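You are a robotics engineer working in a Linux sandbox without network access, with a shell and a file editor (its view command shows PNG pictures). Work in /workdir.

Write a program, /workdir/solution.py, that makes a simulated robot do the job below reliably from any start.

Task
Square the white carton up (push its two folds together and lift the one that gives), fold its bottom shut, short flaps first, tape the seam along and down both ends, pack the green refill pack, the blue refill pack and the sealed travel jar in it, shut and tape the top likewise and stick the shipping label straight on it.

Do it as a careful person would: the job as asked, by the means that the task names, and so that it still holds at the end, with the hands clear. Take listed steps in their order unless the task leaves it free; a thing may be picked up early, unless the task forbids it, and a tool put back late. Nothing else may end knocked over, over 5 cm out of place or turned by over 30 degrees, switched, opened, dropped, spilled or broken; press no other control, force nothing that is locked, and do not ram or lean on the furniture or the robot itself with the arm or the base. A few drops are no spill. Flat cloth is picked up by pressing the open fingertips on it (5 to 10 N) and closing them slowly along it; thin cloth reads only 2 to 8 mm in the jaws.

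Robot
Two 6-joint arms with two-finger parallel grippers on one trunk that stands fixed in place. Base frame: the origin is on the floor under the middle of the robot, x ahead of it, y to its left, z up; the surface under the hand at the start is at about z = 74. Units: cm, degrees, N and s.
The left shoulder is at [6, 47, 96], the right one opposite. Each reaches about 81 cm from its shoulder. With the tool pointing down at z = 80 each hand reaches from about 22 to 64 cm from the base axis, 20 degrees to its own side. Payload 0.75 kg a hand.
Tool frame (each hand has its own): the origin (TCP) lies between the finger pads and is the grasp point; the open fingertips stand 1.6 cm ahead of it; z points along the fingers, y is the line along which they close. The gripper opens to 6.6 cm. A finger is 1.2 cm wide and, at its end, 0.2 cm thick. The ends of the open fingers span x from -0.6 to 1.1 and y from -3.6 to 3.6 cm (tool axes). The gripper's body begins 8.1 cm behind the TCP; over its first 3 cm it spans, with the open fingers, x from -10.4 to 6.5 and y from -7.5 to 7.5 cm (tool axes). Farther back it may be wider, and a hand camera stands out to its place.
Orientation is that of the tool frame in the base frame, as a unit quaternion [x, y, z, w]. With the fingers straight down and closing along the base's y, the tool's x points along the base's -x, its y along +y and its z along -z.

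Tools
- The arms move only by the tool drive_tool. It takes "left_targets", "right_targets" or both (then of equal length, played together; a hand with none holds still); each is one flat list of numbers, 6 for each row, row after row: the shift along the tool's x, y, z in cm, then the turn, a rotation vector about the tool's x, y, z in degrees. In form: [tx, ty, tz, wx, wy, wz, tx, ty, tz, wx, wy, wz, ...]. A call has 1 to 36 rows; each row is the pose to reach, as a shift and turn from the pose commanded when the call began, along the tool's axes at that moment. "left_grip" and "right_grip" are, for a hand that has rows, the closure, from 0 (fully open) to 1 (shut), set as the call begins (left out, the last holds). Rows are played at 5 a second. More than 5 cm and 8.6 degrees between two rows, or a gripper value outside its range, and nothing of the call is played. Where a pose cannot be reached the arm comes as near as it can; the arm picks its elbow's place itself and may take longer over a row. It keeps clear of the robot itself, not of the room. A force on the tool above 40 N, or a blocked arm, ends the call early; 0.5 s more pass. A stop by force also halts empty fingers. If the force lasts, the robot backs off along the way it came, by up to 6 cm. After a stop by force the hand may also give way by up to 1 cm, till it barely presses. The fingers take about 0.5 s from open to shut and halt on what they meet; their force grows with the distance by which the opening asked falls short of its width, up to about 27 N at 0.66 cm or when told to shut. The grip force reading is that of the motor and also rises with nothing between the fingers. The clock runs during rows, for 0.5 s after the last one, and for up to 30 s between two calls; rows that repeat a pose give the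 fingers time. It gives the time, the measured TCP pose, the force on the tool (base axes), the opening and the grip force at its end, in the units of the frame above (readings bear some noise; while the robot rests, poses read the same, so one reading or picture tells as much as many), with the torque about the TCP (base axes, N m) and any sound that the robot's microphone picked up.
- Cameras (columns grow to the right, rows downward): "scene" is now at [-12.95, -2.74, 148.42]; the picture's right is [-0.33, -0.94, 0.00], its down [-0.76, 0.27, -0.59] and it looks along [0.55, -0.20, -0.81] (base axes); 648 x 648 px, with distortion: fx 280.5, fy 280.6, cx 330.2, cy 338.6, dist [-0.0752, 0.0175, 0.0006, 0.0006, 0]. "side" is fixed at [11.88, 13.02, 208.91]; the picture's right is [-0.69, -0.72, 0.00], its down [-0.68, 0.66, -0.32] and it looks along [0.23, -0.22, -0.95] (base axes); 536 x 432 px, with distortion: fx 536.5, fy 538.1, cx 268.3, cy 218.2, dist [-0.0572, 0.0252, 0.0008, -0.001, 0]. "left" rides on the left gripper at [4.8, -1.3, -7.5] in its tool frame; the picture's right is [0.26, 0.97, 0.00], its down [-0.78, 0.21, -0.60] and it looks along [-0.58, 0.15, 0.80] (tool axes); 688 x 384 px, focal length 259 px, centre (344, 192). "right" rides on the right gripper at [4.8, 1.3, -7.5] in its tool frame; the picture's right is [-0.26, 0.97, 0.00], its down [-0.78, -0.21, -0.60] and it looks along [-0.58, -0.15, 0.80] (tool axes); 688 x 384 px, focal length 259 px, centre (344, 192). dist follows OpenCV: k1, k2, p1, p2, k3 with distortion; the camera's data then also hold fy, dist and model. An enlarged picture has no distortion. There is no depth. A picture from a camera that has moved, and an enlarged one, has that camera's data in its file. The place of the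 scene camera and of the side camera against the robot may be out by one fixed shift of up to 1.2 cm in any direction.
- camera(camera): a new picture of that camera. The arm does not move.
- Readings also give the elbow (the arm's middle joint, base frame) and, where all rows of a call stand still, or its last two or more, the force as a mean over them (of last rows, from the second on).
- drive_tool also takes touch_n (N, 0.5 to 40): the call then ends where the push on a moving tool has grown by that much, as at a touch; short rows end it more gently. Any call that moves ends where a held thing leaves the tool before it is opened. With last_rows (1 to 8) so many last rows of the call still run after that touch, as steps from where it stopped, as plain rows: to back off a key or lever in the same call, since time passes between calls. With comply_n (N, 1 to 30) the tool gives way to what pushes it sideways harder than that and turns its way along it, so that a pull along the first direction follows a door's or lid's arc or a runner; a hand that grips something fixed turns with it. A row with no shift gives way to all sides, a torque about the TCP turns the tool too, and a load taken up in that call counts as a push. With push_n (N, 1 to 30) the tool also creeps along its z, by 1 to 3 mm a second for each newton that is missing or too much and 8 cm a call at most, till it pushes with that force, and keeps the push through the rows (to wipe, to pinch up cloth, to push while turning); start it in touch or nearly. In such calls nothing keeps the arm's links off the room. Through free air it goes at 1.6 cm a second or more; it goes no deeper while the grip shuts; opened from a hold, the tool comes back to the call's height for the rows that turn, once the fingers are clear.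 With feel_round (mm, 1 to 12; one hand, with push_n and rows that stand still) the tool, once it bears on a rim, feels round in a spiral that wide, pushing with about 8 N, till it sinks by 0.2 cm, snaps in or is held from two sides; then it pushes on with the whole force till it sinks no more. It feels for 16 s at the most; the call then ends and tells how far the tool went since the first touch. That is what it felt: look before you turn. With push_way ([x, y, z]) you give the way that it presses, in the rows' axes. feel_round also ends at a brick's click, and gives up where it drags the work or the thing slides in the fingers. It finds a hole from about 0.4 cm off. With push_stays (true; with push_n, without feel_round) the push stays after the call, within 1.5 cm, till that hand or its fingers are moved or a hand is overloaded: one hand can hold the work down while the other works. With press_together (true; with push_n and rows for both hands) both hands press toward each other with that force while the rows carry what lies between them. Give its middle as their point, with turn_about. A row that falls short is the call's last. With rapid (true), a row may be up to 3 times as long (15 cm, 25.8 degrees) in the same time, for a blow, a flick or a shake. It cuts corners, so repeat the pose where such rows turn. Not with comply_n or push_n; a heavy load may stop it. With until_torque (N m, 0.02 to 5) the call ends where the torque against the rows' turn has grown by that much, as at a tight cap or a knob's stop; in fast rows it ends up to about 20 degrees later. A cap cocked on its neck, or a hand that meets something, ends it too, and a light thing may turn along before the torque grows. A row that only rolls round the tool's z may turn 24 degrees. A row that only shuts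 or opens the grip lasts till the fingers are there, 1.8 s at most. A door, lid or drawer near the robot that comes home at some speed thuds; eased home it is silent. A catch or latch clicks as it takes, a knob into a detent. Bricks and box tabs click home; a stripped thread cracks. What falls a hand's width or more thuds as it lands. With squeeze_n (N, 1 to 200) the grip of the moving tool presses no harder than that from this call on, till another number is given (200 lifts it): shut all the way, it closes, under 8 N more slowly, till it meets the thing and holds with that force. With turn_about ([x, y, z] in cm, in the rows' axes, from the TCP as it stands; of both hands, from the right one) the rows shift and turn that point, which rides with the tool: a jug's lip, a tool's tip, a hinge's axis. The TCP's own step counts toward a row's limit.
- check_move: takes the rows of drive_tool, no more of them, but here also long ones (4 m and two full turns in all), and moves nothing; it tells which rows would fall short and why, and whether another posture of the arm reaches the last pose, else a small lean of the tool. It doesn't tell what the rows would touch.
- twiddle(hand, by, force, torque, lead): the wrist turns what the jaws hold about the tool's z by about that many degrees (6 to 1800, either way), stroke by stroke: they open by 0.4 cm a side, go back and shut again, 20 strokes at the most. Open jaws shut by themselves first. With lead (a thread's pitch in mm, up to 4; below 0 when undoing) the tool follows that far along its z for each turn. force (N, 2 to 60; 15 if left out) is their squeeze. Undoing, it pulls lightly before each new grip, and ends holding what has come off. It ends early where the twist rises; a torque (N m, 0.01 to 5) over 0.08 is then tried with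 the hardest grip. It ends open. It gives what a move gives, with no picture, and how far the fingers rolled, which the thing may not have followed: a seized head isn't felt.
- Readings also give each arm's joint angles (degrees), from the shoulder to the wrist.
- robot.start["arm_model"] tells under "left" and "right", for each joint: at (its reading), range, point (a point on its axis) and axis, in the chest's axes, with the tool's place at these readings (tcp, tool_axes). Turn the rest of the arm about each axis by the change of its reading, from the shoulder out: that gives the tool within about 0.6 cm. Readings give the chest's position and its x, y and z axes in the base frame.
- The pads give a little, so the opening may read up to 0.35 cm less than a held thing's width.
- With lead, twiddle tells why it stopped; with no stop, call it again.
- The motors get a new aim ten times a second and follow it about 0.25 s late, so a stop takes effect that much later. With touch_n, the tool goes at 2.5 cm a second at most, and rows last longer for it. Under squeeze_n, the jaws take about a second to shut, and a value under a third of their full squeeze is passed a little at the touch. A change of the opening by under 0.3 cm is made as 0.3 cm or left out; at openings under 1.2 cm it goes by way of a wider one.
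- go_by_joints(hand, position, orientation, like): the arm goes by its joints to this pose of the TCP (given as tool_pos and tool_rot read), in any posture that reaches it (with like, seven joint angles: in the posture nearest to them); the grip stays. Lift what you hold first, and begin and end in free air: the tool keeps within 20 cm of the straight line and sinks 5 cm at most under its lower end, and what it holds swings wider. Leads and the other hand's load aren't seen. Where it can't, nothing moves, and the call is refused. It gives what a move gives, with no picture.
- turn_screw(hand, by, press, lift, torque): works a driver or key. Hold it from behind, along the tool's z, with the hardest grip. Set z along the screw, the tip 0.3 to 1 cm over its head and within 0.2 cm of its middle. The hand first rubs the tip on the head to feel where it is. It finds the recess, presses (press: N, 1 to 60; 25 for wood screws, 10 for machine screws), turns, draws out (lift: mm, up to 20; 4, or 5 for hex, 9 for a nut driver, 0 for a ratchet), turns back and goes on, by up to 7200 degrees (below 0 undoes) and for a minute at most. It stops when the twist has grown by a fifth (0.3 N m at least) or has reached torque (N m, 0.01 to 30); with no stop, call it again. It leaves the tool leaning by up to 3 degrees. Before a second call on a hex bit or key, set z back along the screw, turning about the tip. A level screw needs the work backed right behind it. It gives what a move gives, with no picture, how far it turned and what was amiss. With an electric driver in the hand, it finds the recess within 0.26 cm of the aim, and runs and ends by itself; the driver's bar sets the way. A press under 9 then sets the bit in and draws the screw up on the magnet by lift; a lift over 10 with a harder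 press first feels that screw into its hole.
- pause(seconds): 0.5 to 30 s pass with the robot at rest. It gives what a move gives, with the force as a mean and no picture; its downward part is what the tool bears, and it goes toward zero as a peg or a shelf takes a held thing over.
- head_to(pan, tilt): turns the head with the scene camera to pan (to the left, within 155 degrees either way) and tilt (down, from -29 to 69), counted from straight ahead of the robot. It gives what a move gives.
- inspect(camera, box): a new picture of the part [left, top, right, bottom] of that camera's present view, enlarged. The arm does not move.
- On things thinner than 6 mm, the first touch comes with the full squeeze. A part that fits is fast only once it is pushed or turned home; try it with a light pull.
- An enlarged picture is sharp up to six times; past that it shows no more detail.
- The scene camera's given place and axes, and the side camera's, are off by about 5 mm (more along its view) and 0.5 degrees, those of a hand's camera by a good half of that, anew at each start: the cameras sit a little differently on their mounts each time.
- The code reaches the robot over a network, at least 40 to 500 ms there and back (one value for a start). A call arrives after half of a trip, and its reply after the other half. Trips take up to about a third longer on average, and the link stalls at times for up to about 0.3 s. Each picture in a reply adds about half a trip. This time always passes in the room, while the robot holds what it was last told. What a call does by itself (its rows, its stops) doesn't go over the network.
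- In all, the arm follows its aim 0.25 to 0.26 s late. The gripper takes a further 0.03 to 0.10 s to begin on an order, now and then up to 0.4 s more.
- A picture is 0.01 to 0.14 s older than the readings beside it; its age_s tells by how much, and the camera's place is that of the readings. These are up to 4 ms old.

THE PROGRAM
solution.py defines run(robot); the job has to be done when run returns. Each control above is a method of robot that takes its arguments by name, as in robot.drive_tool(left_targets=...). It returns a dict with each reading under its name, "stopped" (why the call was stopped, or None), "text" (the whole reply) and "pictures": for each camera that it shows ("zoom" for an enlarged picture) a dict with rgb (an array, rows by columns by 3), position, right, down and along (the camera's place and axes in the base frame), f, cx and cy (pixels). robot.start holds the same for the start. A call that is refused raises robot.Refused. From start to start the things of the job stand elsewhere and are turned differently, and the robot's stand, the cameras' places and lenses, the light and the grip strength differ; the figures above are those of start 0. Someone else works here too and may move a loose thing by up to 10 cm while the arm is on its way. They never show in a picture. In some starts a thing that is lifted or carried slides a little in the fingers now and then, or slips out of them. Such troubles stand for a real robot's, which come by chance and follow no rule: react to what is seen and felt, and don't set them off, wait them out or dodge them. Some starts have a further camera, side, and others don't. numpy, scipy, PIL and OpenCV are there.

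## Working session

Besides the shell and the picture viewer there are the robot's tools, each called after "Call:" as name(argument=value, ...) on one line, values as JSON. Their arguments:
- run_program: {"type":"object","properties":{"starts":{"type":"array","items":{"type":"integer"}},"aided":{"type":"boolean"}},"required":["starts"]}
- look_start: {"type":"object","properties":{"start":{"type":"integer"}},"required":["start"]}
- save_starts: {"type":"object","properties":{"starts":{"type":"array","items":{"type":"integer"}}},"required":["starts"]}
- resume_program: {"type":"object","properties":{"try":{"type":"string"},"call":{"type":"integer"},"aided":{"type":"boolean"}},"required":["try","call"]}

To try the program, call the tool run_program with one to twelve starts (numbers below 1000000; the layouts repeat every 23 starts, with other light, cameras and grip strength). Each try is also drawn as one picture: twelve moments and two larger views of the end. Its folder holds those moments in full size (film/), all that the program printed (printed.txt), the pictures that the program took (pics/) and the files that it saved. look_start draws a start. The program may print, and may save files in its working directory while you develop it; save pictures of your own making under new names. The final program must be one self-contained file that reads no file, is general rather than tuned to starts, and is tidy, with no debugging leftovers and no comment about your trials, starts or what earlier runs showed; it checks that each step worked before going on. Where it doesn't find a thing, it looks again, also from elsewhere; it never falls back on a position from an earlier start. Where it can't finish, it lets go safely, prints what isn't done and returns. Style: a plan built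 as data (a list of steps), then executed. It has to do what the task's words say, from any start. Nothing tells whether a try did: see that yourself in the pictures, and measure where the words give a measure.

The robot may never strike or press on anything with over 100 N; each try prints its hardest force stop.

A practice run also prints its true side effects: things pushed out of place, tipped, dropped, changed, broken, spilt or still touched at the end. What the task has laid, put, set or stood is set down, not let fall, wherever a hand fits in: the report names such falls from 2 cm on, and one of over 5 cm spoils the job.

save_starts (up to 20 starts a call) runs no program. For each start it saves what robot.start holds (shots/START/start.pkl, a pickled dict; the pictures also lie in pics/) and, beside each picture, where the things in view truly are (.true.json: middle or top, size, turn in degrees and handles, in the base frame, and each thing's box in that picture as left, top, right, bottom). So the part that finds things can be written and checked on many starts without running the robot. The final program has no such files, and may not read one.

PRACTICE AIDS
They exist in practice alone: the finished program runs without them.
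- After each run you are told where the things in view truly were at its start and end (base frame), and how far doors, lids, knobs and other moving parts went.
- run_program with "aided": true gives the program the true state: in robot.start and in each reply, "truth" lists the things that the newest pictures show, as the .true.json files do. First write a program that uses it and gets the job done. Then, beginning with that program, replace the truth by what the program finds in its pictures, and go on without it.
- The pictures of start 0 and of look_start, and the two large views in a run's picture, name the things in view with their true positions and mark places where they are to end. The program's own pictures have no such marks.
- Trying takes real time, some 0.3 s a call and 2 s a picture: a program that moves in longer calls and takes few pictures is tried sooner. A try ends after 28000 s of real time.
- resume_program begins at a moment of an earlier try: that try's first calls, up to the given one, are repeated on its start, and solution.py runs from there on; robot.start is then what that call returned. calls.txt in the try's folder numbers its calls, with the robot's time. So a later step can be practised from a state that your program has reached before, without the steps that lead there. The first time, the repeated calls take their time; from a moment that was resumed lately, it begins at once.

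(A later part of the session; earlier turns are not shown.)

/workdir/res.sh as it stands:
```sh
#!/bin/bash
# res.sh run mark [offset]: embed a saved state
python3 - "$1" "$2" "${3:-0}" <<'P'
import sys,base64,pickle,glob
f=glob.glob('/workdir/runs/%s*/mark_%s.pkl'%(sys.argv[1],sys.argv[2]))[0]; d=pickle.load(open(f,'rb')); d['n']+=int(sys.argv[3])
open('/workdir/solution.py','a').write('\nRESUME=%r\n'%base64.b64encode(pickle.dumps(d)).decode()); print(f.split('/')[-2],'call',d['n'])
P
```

```bash
cd /workdir; wc -l src/*.py dev/*.py; cat dev/s1.py; cat dv.sh; cat src/e_ways.py
```

```text
   126 src/a_geo.py
   297 src/b_arm.py
   174 src/c_eye.py
   154 src/d_fit.py
   107 src/d_model.py
   191 src/e_sight.py
    74 src/e_ways.py
   519 src/f_job.py
   142 dev/aid.py
    17 dev/c1.py
     9 dev/draw.py
    74 dev/dry.py
    14 dev/e1.py
    28 dev/e10.py
    22 dev/e11.py
    24 dev/e12.py
    30 dev/e13.py
    19 dev/e14.py
    21 dev/e15.py
    24 dev/e16.py
    16 dev/e17.py
    15 dev/e18.py
    25 dev/e19.py
    27 dev/e2.py
    17 dev/e20.py
    17 dev/e21.py
    22 dev/e22.py
     8 dev/e23.py
    18 dev/e24.py
    19 dev/e25.py
    36 dev/e26.py
    37 dev/e27.py
    10 dev/e28.py
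    33 dev/e29.py
    19 dev/e3.py
    39 dev/e30.py
    39 dev/e31.py
    25 dev/e32.py
    27 dev/e33.py
    21 dev/e34.py
    12 dev/e35.py
    10 dev/e36.py
    16 dev/e37.py
    10 dev/e38.py
    15 dev/e39.py
    33 dev/e4.py
    12 dev/e40.py
    10 dev/e41.py
    16 dev/e42.py
    11 dev/e43.py
    12 dev/e44.py
    13 dev/e45.py
    10 dev/e46.py
    11 dev/e47.py
     9 dev/e48.py
    19 dev/e49.py
    12 dev/e5.py
    15 dev/e50.py
    28 dev/e51.py
    12 dev/e52.py
    30 dev/e6.py
    29 dev/e7.py
    18 dev/e8.py
    18 dev/e9.py
    37 dev/gun0.py
    48 dev/kin.py
    36 dev/lay.py
    72 dev/lib0.py
   161 dev/lib1.py
     3 dev/s1.py
    19 dev/s2.py
     7 dev/see.py
    38 dev/viz.py
   115 dev/x0.py
    44 dev/x1.py
    17 dev/x2.py
     6 dev/x3.py
  3520 total
STEPS=[('survey',),('clear_goods',),('drag_flat',),('square_up',),('stand_up',),('fold_short_flaps',),('fold_long_flaps',),('take_gun',),('reach_wall',),('tape_left_wall',),('tape_top',),('tape_right_wall',),('show',)]
def show(j):
    j.clear_away(j.left,8); j.shot('off'); snap(j,'box')
#!/bin/bash
# dv.sh steps.py [run mark]
cat src/[a-f]*.py dev/aid.py "$1" > solution.py; python3 -m py_compile solution.py || exit
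[ -n "$2" ] && ./res.sh $2 $3
exit 0
# ---------------------------------------------------------------- the ways of the hands
# A way is a list of key poses in the frame of the thing worked on; most come as several ways to choose from.


def holds(name):
    """Ways to hold one of the goods, in its own axes."""
    depth = GOODS[name][2] - 2.4
    turns, offsets = (range(0, 360, 30), [0]) if name == 'jar' else ((0, 180), (0, 3.5, -3.5))
    return np.array([spin(Z, turn) @ shift(x, 0, depth + 1) @ spin(Y, -tilt) @ tool((0, 0, -1), -Z, Y)
                     for x, tilt, turn in product(offsets, (0, 20, -20, 40, -40), turns)])


DRAG = tool((8, 0, 1.3), -Z, X)
STOP = either([tool((x, 0, z), (sin(50), 0, -cos(50)), X) for x, z in ((-12.8, 0.15), (-17, 3))], (0, 20, -20))
LIP = shift(0, -11.3, 2 * SIDE + CARD / 2) @ spin(Z, 25) @ spin(X, -15) @ frame(0 * Z, Y, Z)


def at_fold(x, z, tilt=30):
    """The leading corner of the shut fingertips at this place."""
    return tool((x + 0.6 * cos(tilt), 0, z - 0.6 * sin(tilt)), (-sin(tilt), 0, -cos(tilt)), -Y)


def astride_fold(shear, above=0.0):
    """One fingertip of the open hand on the upper wall, the other behind the right one."""
    x, z = 11 + 15 * cos(shear), 2 * CARD + 15 * sin(shear)
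    behind = np.interp(shear, (62, 90, 120, 145), (-1.2, 0.35, 1.9, 3.2))
    return tool((x + behind - 3.0, 0, z - 1.4 + above), (-sin(25), 0, -cos(25)), X)


def short_flap(end, flare=0.0):
    """Ways for the open hand to fold the short flap of one end (-1 left, 1 right) down, and to pinch it."""
    def way(lean):
        tips = [(12.6 + flare, 11), (12.4 + flare, 6.5), (10.6, 4.6), (9, 3), (7.6, 1), (7.2, -0.8), (7.4, -2.7)]
        gaps = [OPEN] * len(tips) + [0.8]
        across = vec(end * cos(lean), 0, -sin(lean))
        return [tool(vec(end * x, 0, z) + across * gap / 2, (-end * sin(lean), 0, -cos(lean)), X)
                for (x, z), gap in zip(tips + [(END - 0.5, -2.7)], gaps)]

    leans = (0, 8, 16, 22) if end < 0 else (0,)
    return np.concatenate([either(way(lean)) @ shift(-1.2, 0, 0) for lean in leans])


def astride(tip, out, lean=22):
    """The open hand with one fingertip at this place, the other farther `out` and lower: behind a wall."""
    return tool(vec(*tip) + (out * cos(lean) - Z * sin(lean)) * OPEN / 2, -out * sin(lean) - Z * cos(lean), out)


FAR_FLAP = np.array([[astride((7, y, z), Y, lean) for y, z, lean in (
    (11.3, 6.8, 3), (9.4, 5.9, 7), (6.5, 5.8, 12), (4.3, 4.8, 17), (2.6, 2.8, 22), (1.6, 0.5, 22))]])
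LEFT_STOP = either([astride((x, 0, z), -X) for x, z in ((-7.5, 6), (-7, 1.2), (-5.3, 1.2), (-5.3, 0.3))])
NEAR_FLAP = np.array([[slanted((3, y, z), 35, 35) for y, z in ((-11.5, 7.3), (-9, 6.7), (-4, 6), (-1.8, 4.8), (-1.3, 2), (-2, -0.8))]])
NEAR_STOP = np.array([slanted((6, -y, 2.4), 35, 35) for y in (8.6, 7, 6, 7, 8)])
SEAM = np.array([[slanted((3.5, y, z), 26, 29) for y, z in ((-1, 8), (0, 5.2), (1.2, 2.8), (1.5, 1.2), (1.5, 0.5))]])

def end_press(end, way):
    """Ways for a level hand to come up to an end wall, press on it, roll the carton over one way, and let go."""
    keys = [(3, 0, 0), (-2.2, 0, 0), (-2.2, 5, 0), (-2.2, 6, 60), (-2.2, 6, 120), (-2.2, 5, 180), (-2.2, -1.4, 180), (3, -0.7, 180)]
    return either([shift(end * (END + out), 0, z - WALL - 3) @ spin(X, way * roll) @ tool(0 * Z, -end * X, Z) for out, z, roll in keys])


PITCH = 25
TAPING = [(-15, -3, 15), (-9, -6.5, 9), (-9, 0, 18), (0, 1.4, 27), (11, 1.4, 30), (12.6, 0, 68), (12.6, -6, 68), (13.5, -6, 30)]


def gun_at(x, z, lean):
    """The gun with its roller at this place over the seam, its handle leaning to the right."""
    return frame((x, 0, z), Y, (-cos(lean), 0, sin(lean)))


def gun_hold(pitch):
    """The hand on the gun's handle, in the gun's axes; at pitch 0 the fingers point to the nose."""
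    return frame(GUN_GRIP, (cos(pitch), 0, sin(pitch)), Y)
```

```bash
cd /workdir; cat src/f_job.py
```

```text
# ---------------------------------------------------------------- the job

class Job(Sight):
    """The steps of the job. `flat` is the frame of the lying carton, in the middle of the wall that it
    lies on; `top` is that of the standing one, in the middle of its upper end. In both, x runs along the
    long walls to the robot's right, y away from the robot and z up."""

    def __init__(self, robot):
        super().__init__(robot)
        self.left, self.right = self.driver.arms

    # ---- choosing places

    def clearance(self, poses, balls, skip=()):
        """The gap between a thing made of balls, at each pose, and the other things."""
        boxes = [PLATFORM] + [box for name, box in self.driver.blocks.items() if name not in skip]
        balls = placed(np.asarray(poses), balls)
        return np.min([box_gap(box, balls).min(-1) for box in boxes], 0)

    def footing(self, poses, points):
        """How far inside the table's front edge these points of a thing stay."""
        return carry(np.asarray(poses), points)[..., 0].min(-1) - self.edge

    def station(self, places, merit, moves, wish, now=None):
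        """The place at which the arms have room for all moves, [(arm, ways)], as near as can be to a wish.

        merit(places) is the room that the carton itself has. If the place `now` is nearly as good, it is kept.
        """
        def rated(places, floor):
            rating = merit(places)
            for arm, ways in moves:
                keep = rating > min(rating.max() - 6, floor)
                places, rating = places[keep], rating[keep]
                rating = np.minimum(rating, self.driver.merit(arm, places[:, None, None] @ np.asarray(ways), ['carton']).max(1))
            return places, np.minimum(rating, 2.5)

        places, rating = rated(places, -1)
        away = norm(spot(places) - spot(wish)) + 0.2 * norm(turn_of(inverse(wish) @ places))
        best = np.argmax(rating - 0.04 * away)
        self.margin = rating[best]
        if now is not None and (rated(now[None], -1)[1][0] > min(rating[best] - 0.8, 1.2)
                                or strides(now, places[best], 1.6, 5) < 1):
            return now
        return places[best]

    def grid(self, z, ys, yaws):
        return np.array([level(x, y, z, yaw) for x, y, yaw in product(self.edge + np.arange(4, 21, 1.5), ys, yaws)])

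    def clear_away(self, arm, up=6):
        """Lift a hand off what it touches, and park it."""
        self.driver.nudge(arm, up * Z)
        self.driver.park(arm)

    def press(self, arm, force, toward=0 * Z):
        """Press down, and go on doing so while the other hand works; `toward` is in the carton's axes."""
        self.driver.nudge(arm, self.top[:3, :3] @ toward, step=0.3, rest=8, push_stays=True, **arm.pushing(-Z, force))

    # ---- getting to know the place

    def survey(self):
        driver, calibration = self.driver, self.calibration
        driver.blocks = {'unseen': (shift(45, -15, 78), vec(40, 70, 6.5)), 'leaflet': (shift(78, -20, 87), vec(20, 40, 14))}
        for arm in driver.arms:
            driver.park(arm, OPEN)
        backdrop = self.eye.look(vec(50, -12, TABLE), 55)
        for arm in driver.arms:
            lags = []
            for pose in calibration.poses(arm, backdrop, 8):
                driver.travel(arm, pose)
                calibration.sight(arm)
                lags.append(arm.joints(arm.read) - arm.joints(arm.sent))
            arm.sag[1:3] = np.mean(lags, 0)[1:3]
            driver.park(arm)
        calibration.solve()
        if len(calibration.sightings) < 16 or np.median(norm(calibration.misses(calibration.errors))) > 0.2:
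            raise Trouble('the fingertips were not seen well enough')
        self.see_all()
        for arm in driver.arms:
            ways = [[tool((x, y, TABLE + z), -Z, Y) for z in (5, -1)]
                    for x in self.edge + np.arange(6, 25, 2) for y in np.arange(-30 + 35 * (arm is self.left), 40, 3)]
            above, below = driver.choose(arm, ways, gap=0)
            driver.travel(arm, above, 0)
            driver.line(arm, shift(-3 * Z) @ above)
            if not driver.line(arm, shift(-1.5 * Z) @ below, step=0.3, touch_n=8):
                if abs(carry(arm.pose, TIP)[2] - TABLE) < 1:
                    calibration.touches.append((arm, arm.read))
            self.clear_away(arm)
        calibration.solve()
        self.see_all()

    # ---- the goods

    def take(self, arm, name, grasp):
        """Pick one of the goods up; tells whether it is in the hand."""
        driver = self.driver
        driver.travel(arm, shift(8 * Z) @ self.goods[name] @ grasp, OPEN)
        if not self.see_item_from(arm, name):
            return False
        pose = self.goods[name] @ grasp
        driver.line(arm, [shift(5 * Z) @ pose, shift(2.2 * Z) @ pose], step=1.5)
        driver.settle(arm, shift(2.2 * Z) @ pose)
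        driver.nudge(arm, -2.4 * Z, step=1, touch_n=20)
        held = abs(driver.grip(arm, 0) - 2 * GOODS[name][1] + 0.15) < 0.5
        if held:
            del driver.blocks[name]
            self.hold = inverse(arm.pose) @ self.goods[name]
            arm.load = placed(self.hold, box_balls(GOODS[name]))
        driver.line(arm, shift(4 * Z) @ arm.aim, None if held else OPEN, step=1)
        return held

    def move_item(self, arm, name, spots):
        """Set one of the goods down on the first of these spots that suits the arm."""
        driver, start = self.driver, self.goods[name]
        grasps = holds(name)
        merit = driver.merit(arm, np.stack(np.broadcast_arrays(start @ grasps, spots[:, None] @ grasps), 2), [name])
        merit = np.minimum(merit, self.clearance(spots, box_balls(GOODS[name]), [name])[:, None] - 2)
        for k, g in zip(*np.unravel_index(np.argsort(-np.minimum(merit, 2.4).round(), None, 'stable'), merit.shape)):
            if merit[k, g] < 0:
                return False
            if arm.passes(shift(6 * Z) @ start @ grasps[g], shift(6 * Z) @ spots[k] @ grasps[g]):
                break
        if self.take(arm, name, grasps[g]):
            goal = spots[k] @ inverse(self.hold)
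            driver.travel(arm, shift(3 * Z) @ goal, upright=True, step=3)
            driver.line(arm, shift(-0.7 * Z) @ goal, step=0.6)
            driver.grip(arm, OPEN)
            arm.load = arm.load[:0]
            self.set_item(name, spots[k])
            driver.nudge(arm, 9 * Z)
            if self.see_item_from(arm, name):
                return True
        driver.park(arm)
        self.see_item(name)
        return True

    def spots(self, name, ys, yaws, depth=60):
        xs = np.arange(depth, self.edge + 7.5, -2.5)
        return np.array([level(x, y, TABLE + GOODS[name][2], yaw) for y, x, yaw in product(ys, xs, yaws)])

    def clear_goods(self):
        """Stand the goods at the left, out of the way of the carton and the left hand."""
        for _ in range(8):
            waiting = [name for name, pose in self.goods.items()
                       if carry(pose, corners(GOODS[name]))[:, 1].min() < (23 if name == 'jar' else 16)]
            waiting.sort(key=lambda name: -self.goods[name][1, 3])
            if not waiting:
                return self.driver.park(self.left)
            if not any(self.move_item(self.left, name, self.spots(name, range(38, 27 if name == 'jar' else 19, -4), (0, 180)))
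                       for name in waiting):
                self.driver.park(self.left)
                self.move_item(self.right, waiting[0], self.spots(waiting[0], (8, 5, 2, -1), range(0, 360, 45), 45))
                self.driver.park(self.right)
        raise Trouble('the goods could not be moved out of the way')

    # ---- squaring the carton up

    def squaring_place(self):
        def merit(places):
            return np.minimum(self.clearance(places, tube_balls((2, 45, 90, 115, 135)), ['carton']),
                              self.footing(places, [(-END, -2, 0), (28, -2, 0)]))

        return self.station(self.grid(TABLE, np.arange(-30, -3), [heading(self.flat)]), merit, [
            (self.left, STOP), (self.right, [[at_fold(27.5, 0.8), at_fold(13, 15)]]),
            (self.right, either([astride_fold(a) for a in (30, 90, 135)])), (self.right, either([DRAG])),
            (self.right, either([LIP, LIP @ shift(0, 0, -5)]))], self.flat, self.flat)

    def drag_flat(self):
        """Draw the flat carton to where both hands reach its folds."""
        driver, arm = self.driver, self.right
        for _ in range(5):
            self.see_lying()
            start, goal = self.flat, self.squaring_place()
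            if goal is start:
                return
            vias = between(start, goal, 0.5), shift((spot(goal) - spot(start)) * X) @ start
            ways = [[between(a, b, s) for a, b in ((start, via), (via, goal)) for s in np.linspace(0, 1, 5)] for via in vias]
            way = np.array(max(ways, key=lambda way: min(2, self.clearance(way[2:], tube_balls([2]), ['carton']).min())))
            way = driver.choose(arm, either(way @ DRAG), ['carton'])
            driver.travel(arm, shift(5 * Z) @ way[0], OPEN)
            if not self.see_lying():
                driver.line(arm, way[0], step=0.8)
                driver.line(arm, way, step=1, push_n=7)
                driver.settle(arm, way[-1], 0.5, X + Y, push_n=7)
                driver.nudge(arm, 8 * Z)
                self.flat = goal
        raise Trouble('the flat carton could not be drawn into reach')

    def feel_table(self, arm, pose):
        """Touch the table at this pose; tells by how much the hand stands higher than it should there."""
        self.driver.line(arm, shift(1.2 * Z) @ pose, step=1.5)
        self.driver.line(arm, shift(-1.4 * Z) @ pose, step=0.3, touch_n=7)
        return np.clip(arm.pose[2, 3] - pose[2, 3], -0.5, 0.5)

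    def open_folds(self, height):
        """Push the two folds together and lift the right one, which the fingertips meet at this height."""
        driver, left, right = self.driver, self.left, self.right
        stop, back = driver.choose(left, self.flat @ STOP, ['carton'], 0)
        driver.travel(left, back, 0)
        driver.travel(right, self.flat @ at_fold(28, 4), 0)
        if self.see_lying((6, 6, 15)):
            return
        stop = shift(0, 0, self.feel_table(left, stop)) @ stop
        driver.nudge(left, 2.6 * self.flat[:3, 0], step=0.6)
        flat = self.flat @ shift(0, 0, self.feel_table(right, self.flat @ at_fold(27.5, 0.6)))
        driver.settle(right, flat @ at_fold(27.2, height), 0.1, Z)
        flat = shift(spot(right.lag) * Z) @ flat
        way = flat @ [at_fold(x, z) for x, z in ((27, height), (23.5, height), (22.5, 4.5), (22, 6), (21, 10))]
        driver.line(right, way[1:], step=0.5)
        if norm(carry(right.pose, TIP) - carry(left.pose, TIP)) < 36.6:
            arc = flat @ [at_fold(9.3 + 15 * cos(a), 15 * sin(a)) for a in (40, 55, 70, 82)]
            driver.line(right, arc, step=0.8, touch_n=22)
            driver.line(right, [*arc[-2::-1], flat @ at_fold(26, 8), flat @ at_fold(30, 9)], step=1.5)
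            self.shear = 25
        else:
            driver.line(right, [way[2], flat @ at_fold(25, 2), flat @ at_fold(28.5, 2)], step=0.8)
        self.see_lying((4, 4, 10), 24)

    def bend_over(self):
        """Push the walls on as far as they go, pressing down on them to keep the carton from sliding."""
        driver, left, right = self.driver, self.left, self.right
        flat, first = self.flat, self.shear
        keys = flat @ [astride_fold(a) for a in (first, 90, 135)]
        roll = inverse(keys[0]) @ driver.choose(right, either(keys), ['carton'])[0]

        def arc(angles, above):
            return flat @ shift(-1.2, 0, above) @ [astride_fold(a) for a in angles] @ roll

        driver.travel(right, flat @ shift(2.5, 0, 4.5) @ astride_fold(first) @ roll, OPEN)
        driver.line(right, flat @ shift(1.5, 0, 0.3) @ astride_fold(first) @ roll, step=1)
        driver.line(right, arc(np.linspace(first, max(first, 84), 6), 0.3), step=0.8)
        driver.line(right, right.aim, rest=6, push_stays=True, **right.pushing(-Z, 10))
        if carry(left.pose, TIP)[2] < TABLE + 3:
            driver.line(left, shift(3 * Z - 5 * flat[:3, 0]) @ left.aim)
            driver.park(left)
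        way = arc(np.linspace(max(first, 84), 135, 6), 0)
        driver.line(right, shift(spot(right.aim) - spot(way[0])) @ way[1:], step=0.6, rest=8, **right.pushing(-Z, 10))
        driver.line(right, [*arc((125, 110, 95), 1.5), *arc([85], 7)], step=1)
        self.shear = 85
        self.see_lying((6, 6, 25), 50)

    def square_up(self):
        """Open the flat carton, and bend its walls so far past the square that they spring back to it."""
        for height in (0.8, 0.95, 0.65, 0.8, 1.05, 0.7, 0.8, 0.9):
            if self.shear < 15:
                self.open_folds(height)
            if self.shear >= 15:
                self.bend_over()
            if self.shear > 76:
                return
        raise Trouble('the carton does not stay square')

    def stand_up(self):
        """Take the upper bottom flap and stand the carton on its top flaps."""
        driver, arm = self.driver, self.right
        middle = self.flat @ shift(SIDE * cos(self.shear), 0, SIDE + CARD / 2)
        lip = inverse(middle) @ self.flat @ shift(2 * SIDE * cos(self.shear), 0, 0) @ LIP
        upright = shift(-WALL * Z) @ spin(X, -90)
        goal = self.closing_place(ON_FLAPS, [(arm, either([shift(z * Z) @ upright @ lip for z in (0, 7)]))])
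        end = goal @ upright
        way = driver.choose(arm, either([middle @ lip, shift(12 * Z) @ middle @ lip,
                                         shift(10 * Z) @ between(middle, end, 0.5) @ lip, shift(6 * Z) @ end @ lip]), ['carton'])
        driver.travel(arm, way[0] @ shift(0, 0, -6), 5.5)
        driver.line(arm, way[0], step=1.5)
        if not 0.05 < driver.grip(arm, 0) < 0.8:
            raise Trouble('the flap was missed')
        del driver.blocks['carton']
        driver.line(arm, way[1:], step=1.5, turn=5, rest=3)
        self.top, self.flaps = goal, np.zeros(4)
        driver.nudge(arm, -6.3 * Z, step=0.7)
        driver.grip(arm, 4.5)
        driver.line(arm, arm.aim @ shift(0, 0, -7))
        self.see_standing()

    # ---- folding an end shut

    def standing_place(self, z, moves, y, now=None):
        def merit(places):
            return np.minimum(self.clearance(places, box_balls((END, SIDE, 13.6), (0, 0, -6)), ['carton']) - 1,
                              self.footing(places, corners((END, SIDE, 0))) + 1)

        places = self.grid(z, np.arange(-22, 7, 1.5), range(-120, -59, 5))
        return self.station(places, merit, moves, level(self.edge + 11, y, z, -90), now)

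    def closing_place(self, z, moves=(), now=None):
        taping = [[gun_at(*key) @ gun_hold(PITCH) for key in TAPING]]
        return self.standing_place(z, [
            (self.left, SEAM[:, [0, -1]]), (self.right, taping),
            (self.left, NEAR_FLAP[:, [0, -1]]),
            (self.left, short_flap(-1)[:, [0, -1]]), (self.right, short_flap(1)[:, [0, -1]]),
            (self.right, FAR_FLAP[:, [0, -1]]), (self.left, LEFT_STOP[:, [0, -1]]), *moves], -13, now)

    def fold_short_flaps(self):
        """Fold each against the other hand and pinch it to its wall; so held, the carton is set right."""
        driver, left, right = self.driver, self.left, self.right
        goal = self.closing_place(self.top[2, 3])
        for _ in range(5):
            ways = {}
            for arm, flare in zip(driver.arms, FLAP * np.maximum(-sin(self.flaps), 0)):
                own = short_flap(-arm.side, flare)
                ways[arm] = driver.choose(arm, np.hstack([self.top @ own, goal @ own[:, [-1, -2, 0]]]), ['carton'])
                driver.travel(arm, ways[arm][0], OPEN)
            if self.see_standing(give=(12, 12, 12, 12)):
                continue
            driver.line(left, [ways[left][1], self.top @ shift(1.2, 0, -4.5) @ inverse(self.top) @ ways[left][1]], step=1.2)
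            for arm in right, left:
                driver.line(arm, ways[arm][1:7], step=0.9, touch_n=30)
                driver.line(arm, ways[arm][7], 0.3, step=0.9, rest=5)
            driver.lines({arm: shift(0.8 * Z) @ way[7:9] for arm, way in ways.items()}, step=1, turn=3)
            driver.lines({arm: arm.lag @ way[8] for arm, way in ways.items()}, step=1, rest=3)
            driver.lines({arm: [way[9], shift(13 * Z) @ way[9]] for arm, way in ways.items()},
                         dict.fromkeys(ways, OPEN), step=1.5)
            self.flaps[:2], self.shear, self.top = 100, 90, goal
            self.see_standing((8, 8, 25), (90, 90, 15, 15))
            if self.flaps[:2].min() > 89:
                return
        raise Trouble('the short flaps do not stay shut')

    def fold_long_flaps(self):
        """Fold each against the other hand; then the left one lies across the seam and holds both."""
        driver, left, right = self.driver, self.left, self.right
        far = driver.choose(right, self.top @ FAR_FLAP, ['carton'])
        driver.travel(left, self.top @ NEAR_FLAP[0, 0], 0)
        driver.travel(right, far[0], OPEN)
        driver.lines({left: self.top @ NEAR_STOP, right: far[1:]}, step=0.9, touch_n=30)
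        self.press(right, 12, -0.6 * Y)
        driver.line(left, self.top @ NEAR_FLAP[0, 0])
        self.flaps[3] = 88
        self.see_standing((4, 4, 15), (0, 0, 20, 60))
        for _ in range(3):
            near = self.top @ NEAR_FLAP[0]
            driver.line(left, near[:2])
            driver.line(left, near[2:], step=0.4, touch_n=30)
            driver.line(left, [near[3], self.top @ SEAM[0, 0]], step=1.5)
            self.flaps[2] = 35
            self.see_standing((4, 4, 15), (0, 0, 40, 0))
            if self.flaps[2] > 25:
                break
            driver.line(left, [shift(6 * Z) @ near[2], shift(5 * Z) @ near[0]])
        seam = self.top @ SEAM[0]
        driver.line(left, seam[0])
        driver.settle(left, seam[0], 0.3)
        driver.line(left, left.lag @ seam[1:], step=0.8, touch_n=30)
        self.press(left, 16)
        driver.nudge(right, 10 * Z + 3 * self.top[:3, 0])
        self.flaps[2] = 88
        self.set_standing(self.top)
        driver.park(right)
        self.see_standing((3, 3, 10), (0, 0, 0, 0))
        _, across, height = carry(inverse(self.top) @ left.pose, TIP)
        if across < 0.7 or abs(height - 0.5) > 1:
            raise Trouble('the long flaps are not shut')

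    # ---- taping

    def grip_gun(self):
        driver, arm = self.driver, self.right
        for _ in range(5):
            self.see_gun()
            grips = np.array([gun_hold(tilt - 90) for tilt in (10, 25, 0, 35)])
            grip = inverse(self.gun) @ driver.choose(arm, np.array([shift(z * Z) @ self.gun @ grips for z in (0, 9)]).swapaxes(0, 1), ['gun'])[0]
            driver.travel(arm, shift(9 * Z) @ self.gun @ grip, 5)
            if self.see_gun_from(arm):
                driver.line(arm, [shift(z * Z) @ self.gun @ grip for z in (6, 3.5)], step=1.5)
                driver.settle(arm, shift(3.5 * Z) @ self.gun @ grip)
                driver.nudge(arm, -2.6 * Z, step=1, touch_n=20)
                if abs(driver.grip(arm, 0) - 2.2) < 0.5:
                    return
                driver.line(arm, shift(7 * Z) @ arm.aim, 5)
            driver.park(arm)
        raise Trouble('the tape gun could not be gripped')

    def airing_place(self):
        """Where the gun can hang, nose down, while the hand swings about its handle."""
        places = np.array([level(x, y, z, yaw) @ spin(Y, 90) @ shift(-GUN_GRIP)
                           for x, y, z, yaw in product(range(30, 55, 4), range(-62, -25, 4), (106, 110, 115), (0, -20, 20))])
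        merit = self.driver.merit(self.right, places[:, None] @ [gun_hold(pitch) for pitch in (-5, 20, 40, 60)], ['gun'])
        merit = np.minimum(merit, self.clearance(places, GUN_BALLS, ['gun']) - 5)
        return places[np.argmax(np.minimum(merit, 3) - 0.02 * norm(spot(places) - spot(self.gun)))]

    def take_gun(self):
        """Lift the gun till it hangs, and swing the hand on round to the side of its steel plate."""
        driver, arm = self.driver, self.right
        self.grip_gun()
        del driver.blocks['gun']
        place = self.airing_place()
        start, end = arm.aim, place @ gun_hold(20)
        driver.line(arm, [shift(9 * Z) @ start, shift(0, 0, 103 - between(start, end, 0.5)[2, 3]) @ between(start, end, 0.5), end], step=1.5, turn=4)
        driver.line(arm, [place @ gun_hold(pitch) for pitch in (35, PITCH + 28)], turn=4, rest=3)
        driver.line(arm, place @ gun_hold(PITCH), turn=4, rest=3)
        self.set_hold(inverse(shift(-1, 0, 0.5) @ gun_hold(PITCH)))

    def gun_way(self, *keys):
        """The hand's poses for these places and leans of the gun."""
        return self.top @ [gun_at(*key) for key in keys] @ inverse(self.hold)

    def gun_miss(self, key):
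        """How far the roller is from where it should be, in the carton's axes."""
        return vec(key[0], 0, key[1]) - spot(inverse(self.top) @ self.right.pose @ self.hold)

    def lead_gun(self, keys, free, **options):
        """Lead the roller through these keys, making up for the arm's lag along the `free` axes."""
        for key in keys:
            self.driver.line(self.right, shift(self.top[:3, :3] @ self.trim) @ self.gun_way(key), **{'step': 0.7, 'turn': 3, **options})
            self.trim += np.clip(self.gun_miss(key), -1.2, 1.2) * free

    def see_roller(self):
        """Where the roller is, in the carton's axes; the next keys are counted from there."""
        self.see_held_gun(0.4)
        aimed, roller = spot(inverse(self.top) @ [self.right.aim, self.right.pose] @ self.hold)
        self.trim = aimed - roller
        return roller

    def reach_wall(self):
        driver, right = self.driver, self.right
        driver.travel(right, self.gun_way((19, 4, 35))[0], upright=True, step=3, turn=5)
        driver.line(right, right.aim, rest=2)
        self.see_held_gun(1.5)
        driver.line(right, self.gun_way((14, 15, 38), (-9, 15.5, 40), (-15.5, 9, 35), (-16, 2, 26), (-15, -3, 17)),
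                    step=2.5, turn=4, rest=3)
        self.see_roller()
        self.lead_gun([(-14.5, -6.5, 14), (-14, -6.5, 14), (-13.5, -6.5, 14)], X + Y + Z, step=1.5, rest=2)

    def tape_left_wall(self):
        """Lean the roller on the wall, as hard as the gun bears in the jaws, and roll up it onto the top."""
        self.lead_gun([(-11, -6.5, 12), (-9, -6.5, 9), (-8, -6.5, 7), (-7, -6.5, 5)], Y)
        self.lead_gun([(-7, z, lean) for z, lean in ((-5.5, 6), (-4, 9), (-2.5, 13), (-1, 17), (0, 18))], Y + Z, step=0.5)
        self.unloaded, trim = self.hold, self.trim
        for z in (0.8, 1.3, 1.7, 2.1, 2.5):
            self.hold, self.trim = self.unloaded, trim
            self.lead_gun([(-7, z, 18)], Y, step=0.25, rest=3)
            if self.see_roller()[0] > -9.6:
                return self.press(self.right, 11, 0.7 * X)
        raise Trouble('the roller does not get onto the carton')

    def tape_top(self):
        driver, left, right = self.driver, self.left, self.right
        driver.line(left, [shift(7 * Z) @ left.aim, self.top @ shift(0, -6, 1) @ NEAR_FLAP[0, 0]], step=1.5)
        for end in 2, 10.2:
            start = self.see_roller()[0]
            for x in np.linspace(start, end, 2 + int(abs(end - start) / 2))[1:]:
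                self.trim[2] = spot(right.aim @ self.hold)[2] - self.top[2, 3] - 1.3
                self.lead_gun([(x, 1.3, np.interp(x, (-8, 2, 3), (20, 26, 32)))], X + Y, rest=2, **right.pushing(-Z, 11))
                if abs(self.gun_miss((x, 1.3))[2]) > 2.5:
                    raise Trouble('the roller has left the carton')
        self.say(x)

    def tape_right_wall(self):
        """Roll down the wall against the left hand, and tip the blade onto the tape."""
        driver, left, right = self.driver, self.left, self.right
        self.see_standing((3, 3, 10), (0, 0, 0, 0))
        stop = driver.choose(left, self.top @ LEFT_STOP, ['carton'])
        driver.travel(left, stop[0], OPEN)
        driver.settle(left, stop[0], 0.3)
        driver.line(left, left.lag @ stop[1:], step=0.8)
        self.press(left, 12, 0.5 * X)
        self.set_hold(self.unloaded)
        self.trim *= Y
        self.lead_gun([(12.7, 1.7, 45)], Y)
        self.see_roller()
        self.lead_gun([(14, 0.5, 60), (14, -0.8, 68)], X + Y + Z)
        self.see_roller()
        self.lead_gun([(13.3, -0.8, 68), (11.8, -0.8, 68)], Y + Z)
        driver.line(right, right.aim, rest=8, **right.pushing(-self.top[:3, 0], 8))
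        self.see_roller()
        for z, lean in (-1, 64), (-2.5, 62), (-4, 60), (-5.5, 58), (-5.5, 52), (-5.5, 47), (-5.5, 42), (-5.5, 37):
            self.trim[0] = spot(inverse(self.top) @ right.aim @ self.hold)[0] - 13
            driver.heard = ''
            self.lead_gun([(13, z, lean)], Y + Z, step=0.5, rest=2, **right.pushing(-self.top[:3, 0], 8))
            if 'snap' in driver.heard and lean < 55:
                break
        self.say((z, lean))
        self.trim *= Y + Z
        self.lead_gun([(16, -5.5, 45), (20, -2, 35)], Y)
        driver.line(left, [shift(-1.5 * self.top[:3, 0] + 3 * Z) @ left.aim, stop[0]])
        driver.park(left)

    def put_gun_back(self):
        """Set its nose on the table and lay it down, while it turns in the jaws."""
        driver, arm = self.driver, self.right
        self.see_held_gun(0.4)
        hand, home = inverse(self.hold), self.gun
        pitch = atan(hand[2, 2], hand[0, 2])
        way = driver.choose(arm, [[home @ spin(Y, rise, (1.4, 0, -GUN_HEIGHT)) @ shift(spot(hand) - GUN_GRIP) @ gun_hold(p)
                                   for rise, p in zip(np.linspace(66, 0, 7), np.linspace(pitch, tilt - 90, 7))]
                                  for tilt in (20, 10, 30)], ['gun'])
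        driver.travel(arm, shift(5 * Z) @ way[0], upright=True, step=3, turn=5)
        arm.load = arm.load[:0]
        driver.line(arm, [*way[:-1], shift(0.4 * Z) @ way[-1]], step=1, turn=4, rest=3)
        driver.grip(arm, 5.5)
        driver.nudge(arm, 9 * Z)
        self.set_gun(home)
        driver.park(arm)
        self.see_gun()
        if strides(home, self.gun, 4, 20) > 1:
            raise Trouble('the tape gun is not back in its place')

    # ---- packing

    def turn_over(self):
        """Take the carton by its end walls between both hands, and roll it onto its taped bottom."""
        driver = self.driver
        for _ in range(4):
            self.see_standing(give=(0, 0, 0, 0))
            options = [{arm: self.top @ end_press(-arm.side, way) for arm in driver.arms} for way in (1, -1)]
            option = max(options, key=lambda option: min(driver.merit(arm, ways, ['carton'], 4).max() for arm, ways in option.items()))
            ways = {arm: driver.choose(arm, ways, ['carton'], 4) for arm, ways in option.items()}
            for arm, way in ways.items():
                driver.travel(arm, way[0], 4)
                driver.settle(arm, way[0], 0.3)
            if not self.see_standing(give=(0, 0, 0, 0)):
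                break
        driver.lines({arm: way[1] for arm, way in ways.items()}, step=0.8, rest=3)
        driver.lines({arm: way[2:-1] for arm, way in ways.items()}, step=1, turn=5, rest=3)
        driver.lines({arm: way[-1] for arm, way in ways.items()}, step=0.8)
        self.top, self.flaps = shift(0, 0, ON_BOTTOM - ON_FLAPS) @ self.top, np.zeros(4)
        self.set_standing(self.top)
        for arm in driver.arms:
            self.clear_away(arm)
        self.see_standing(give=(20, 20, 30, 30))
```

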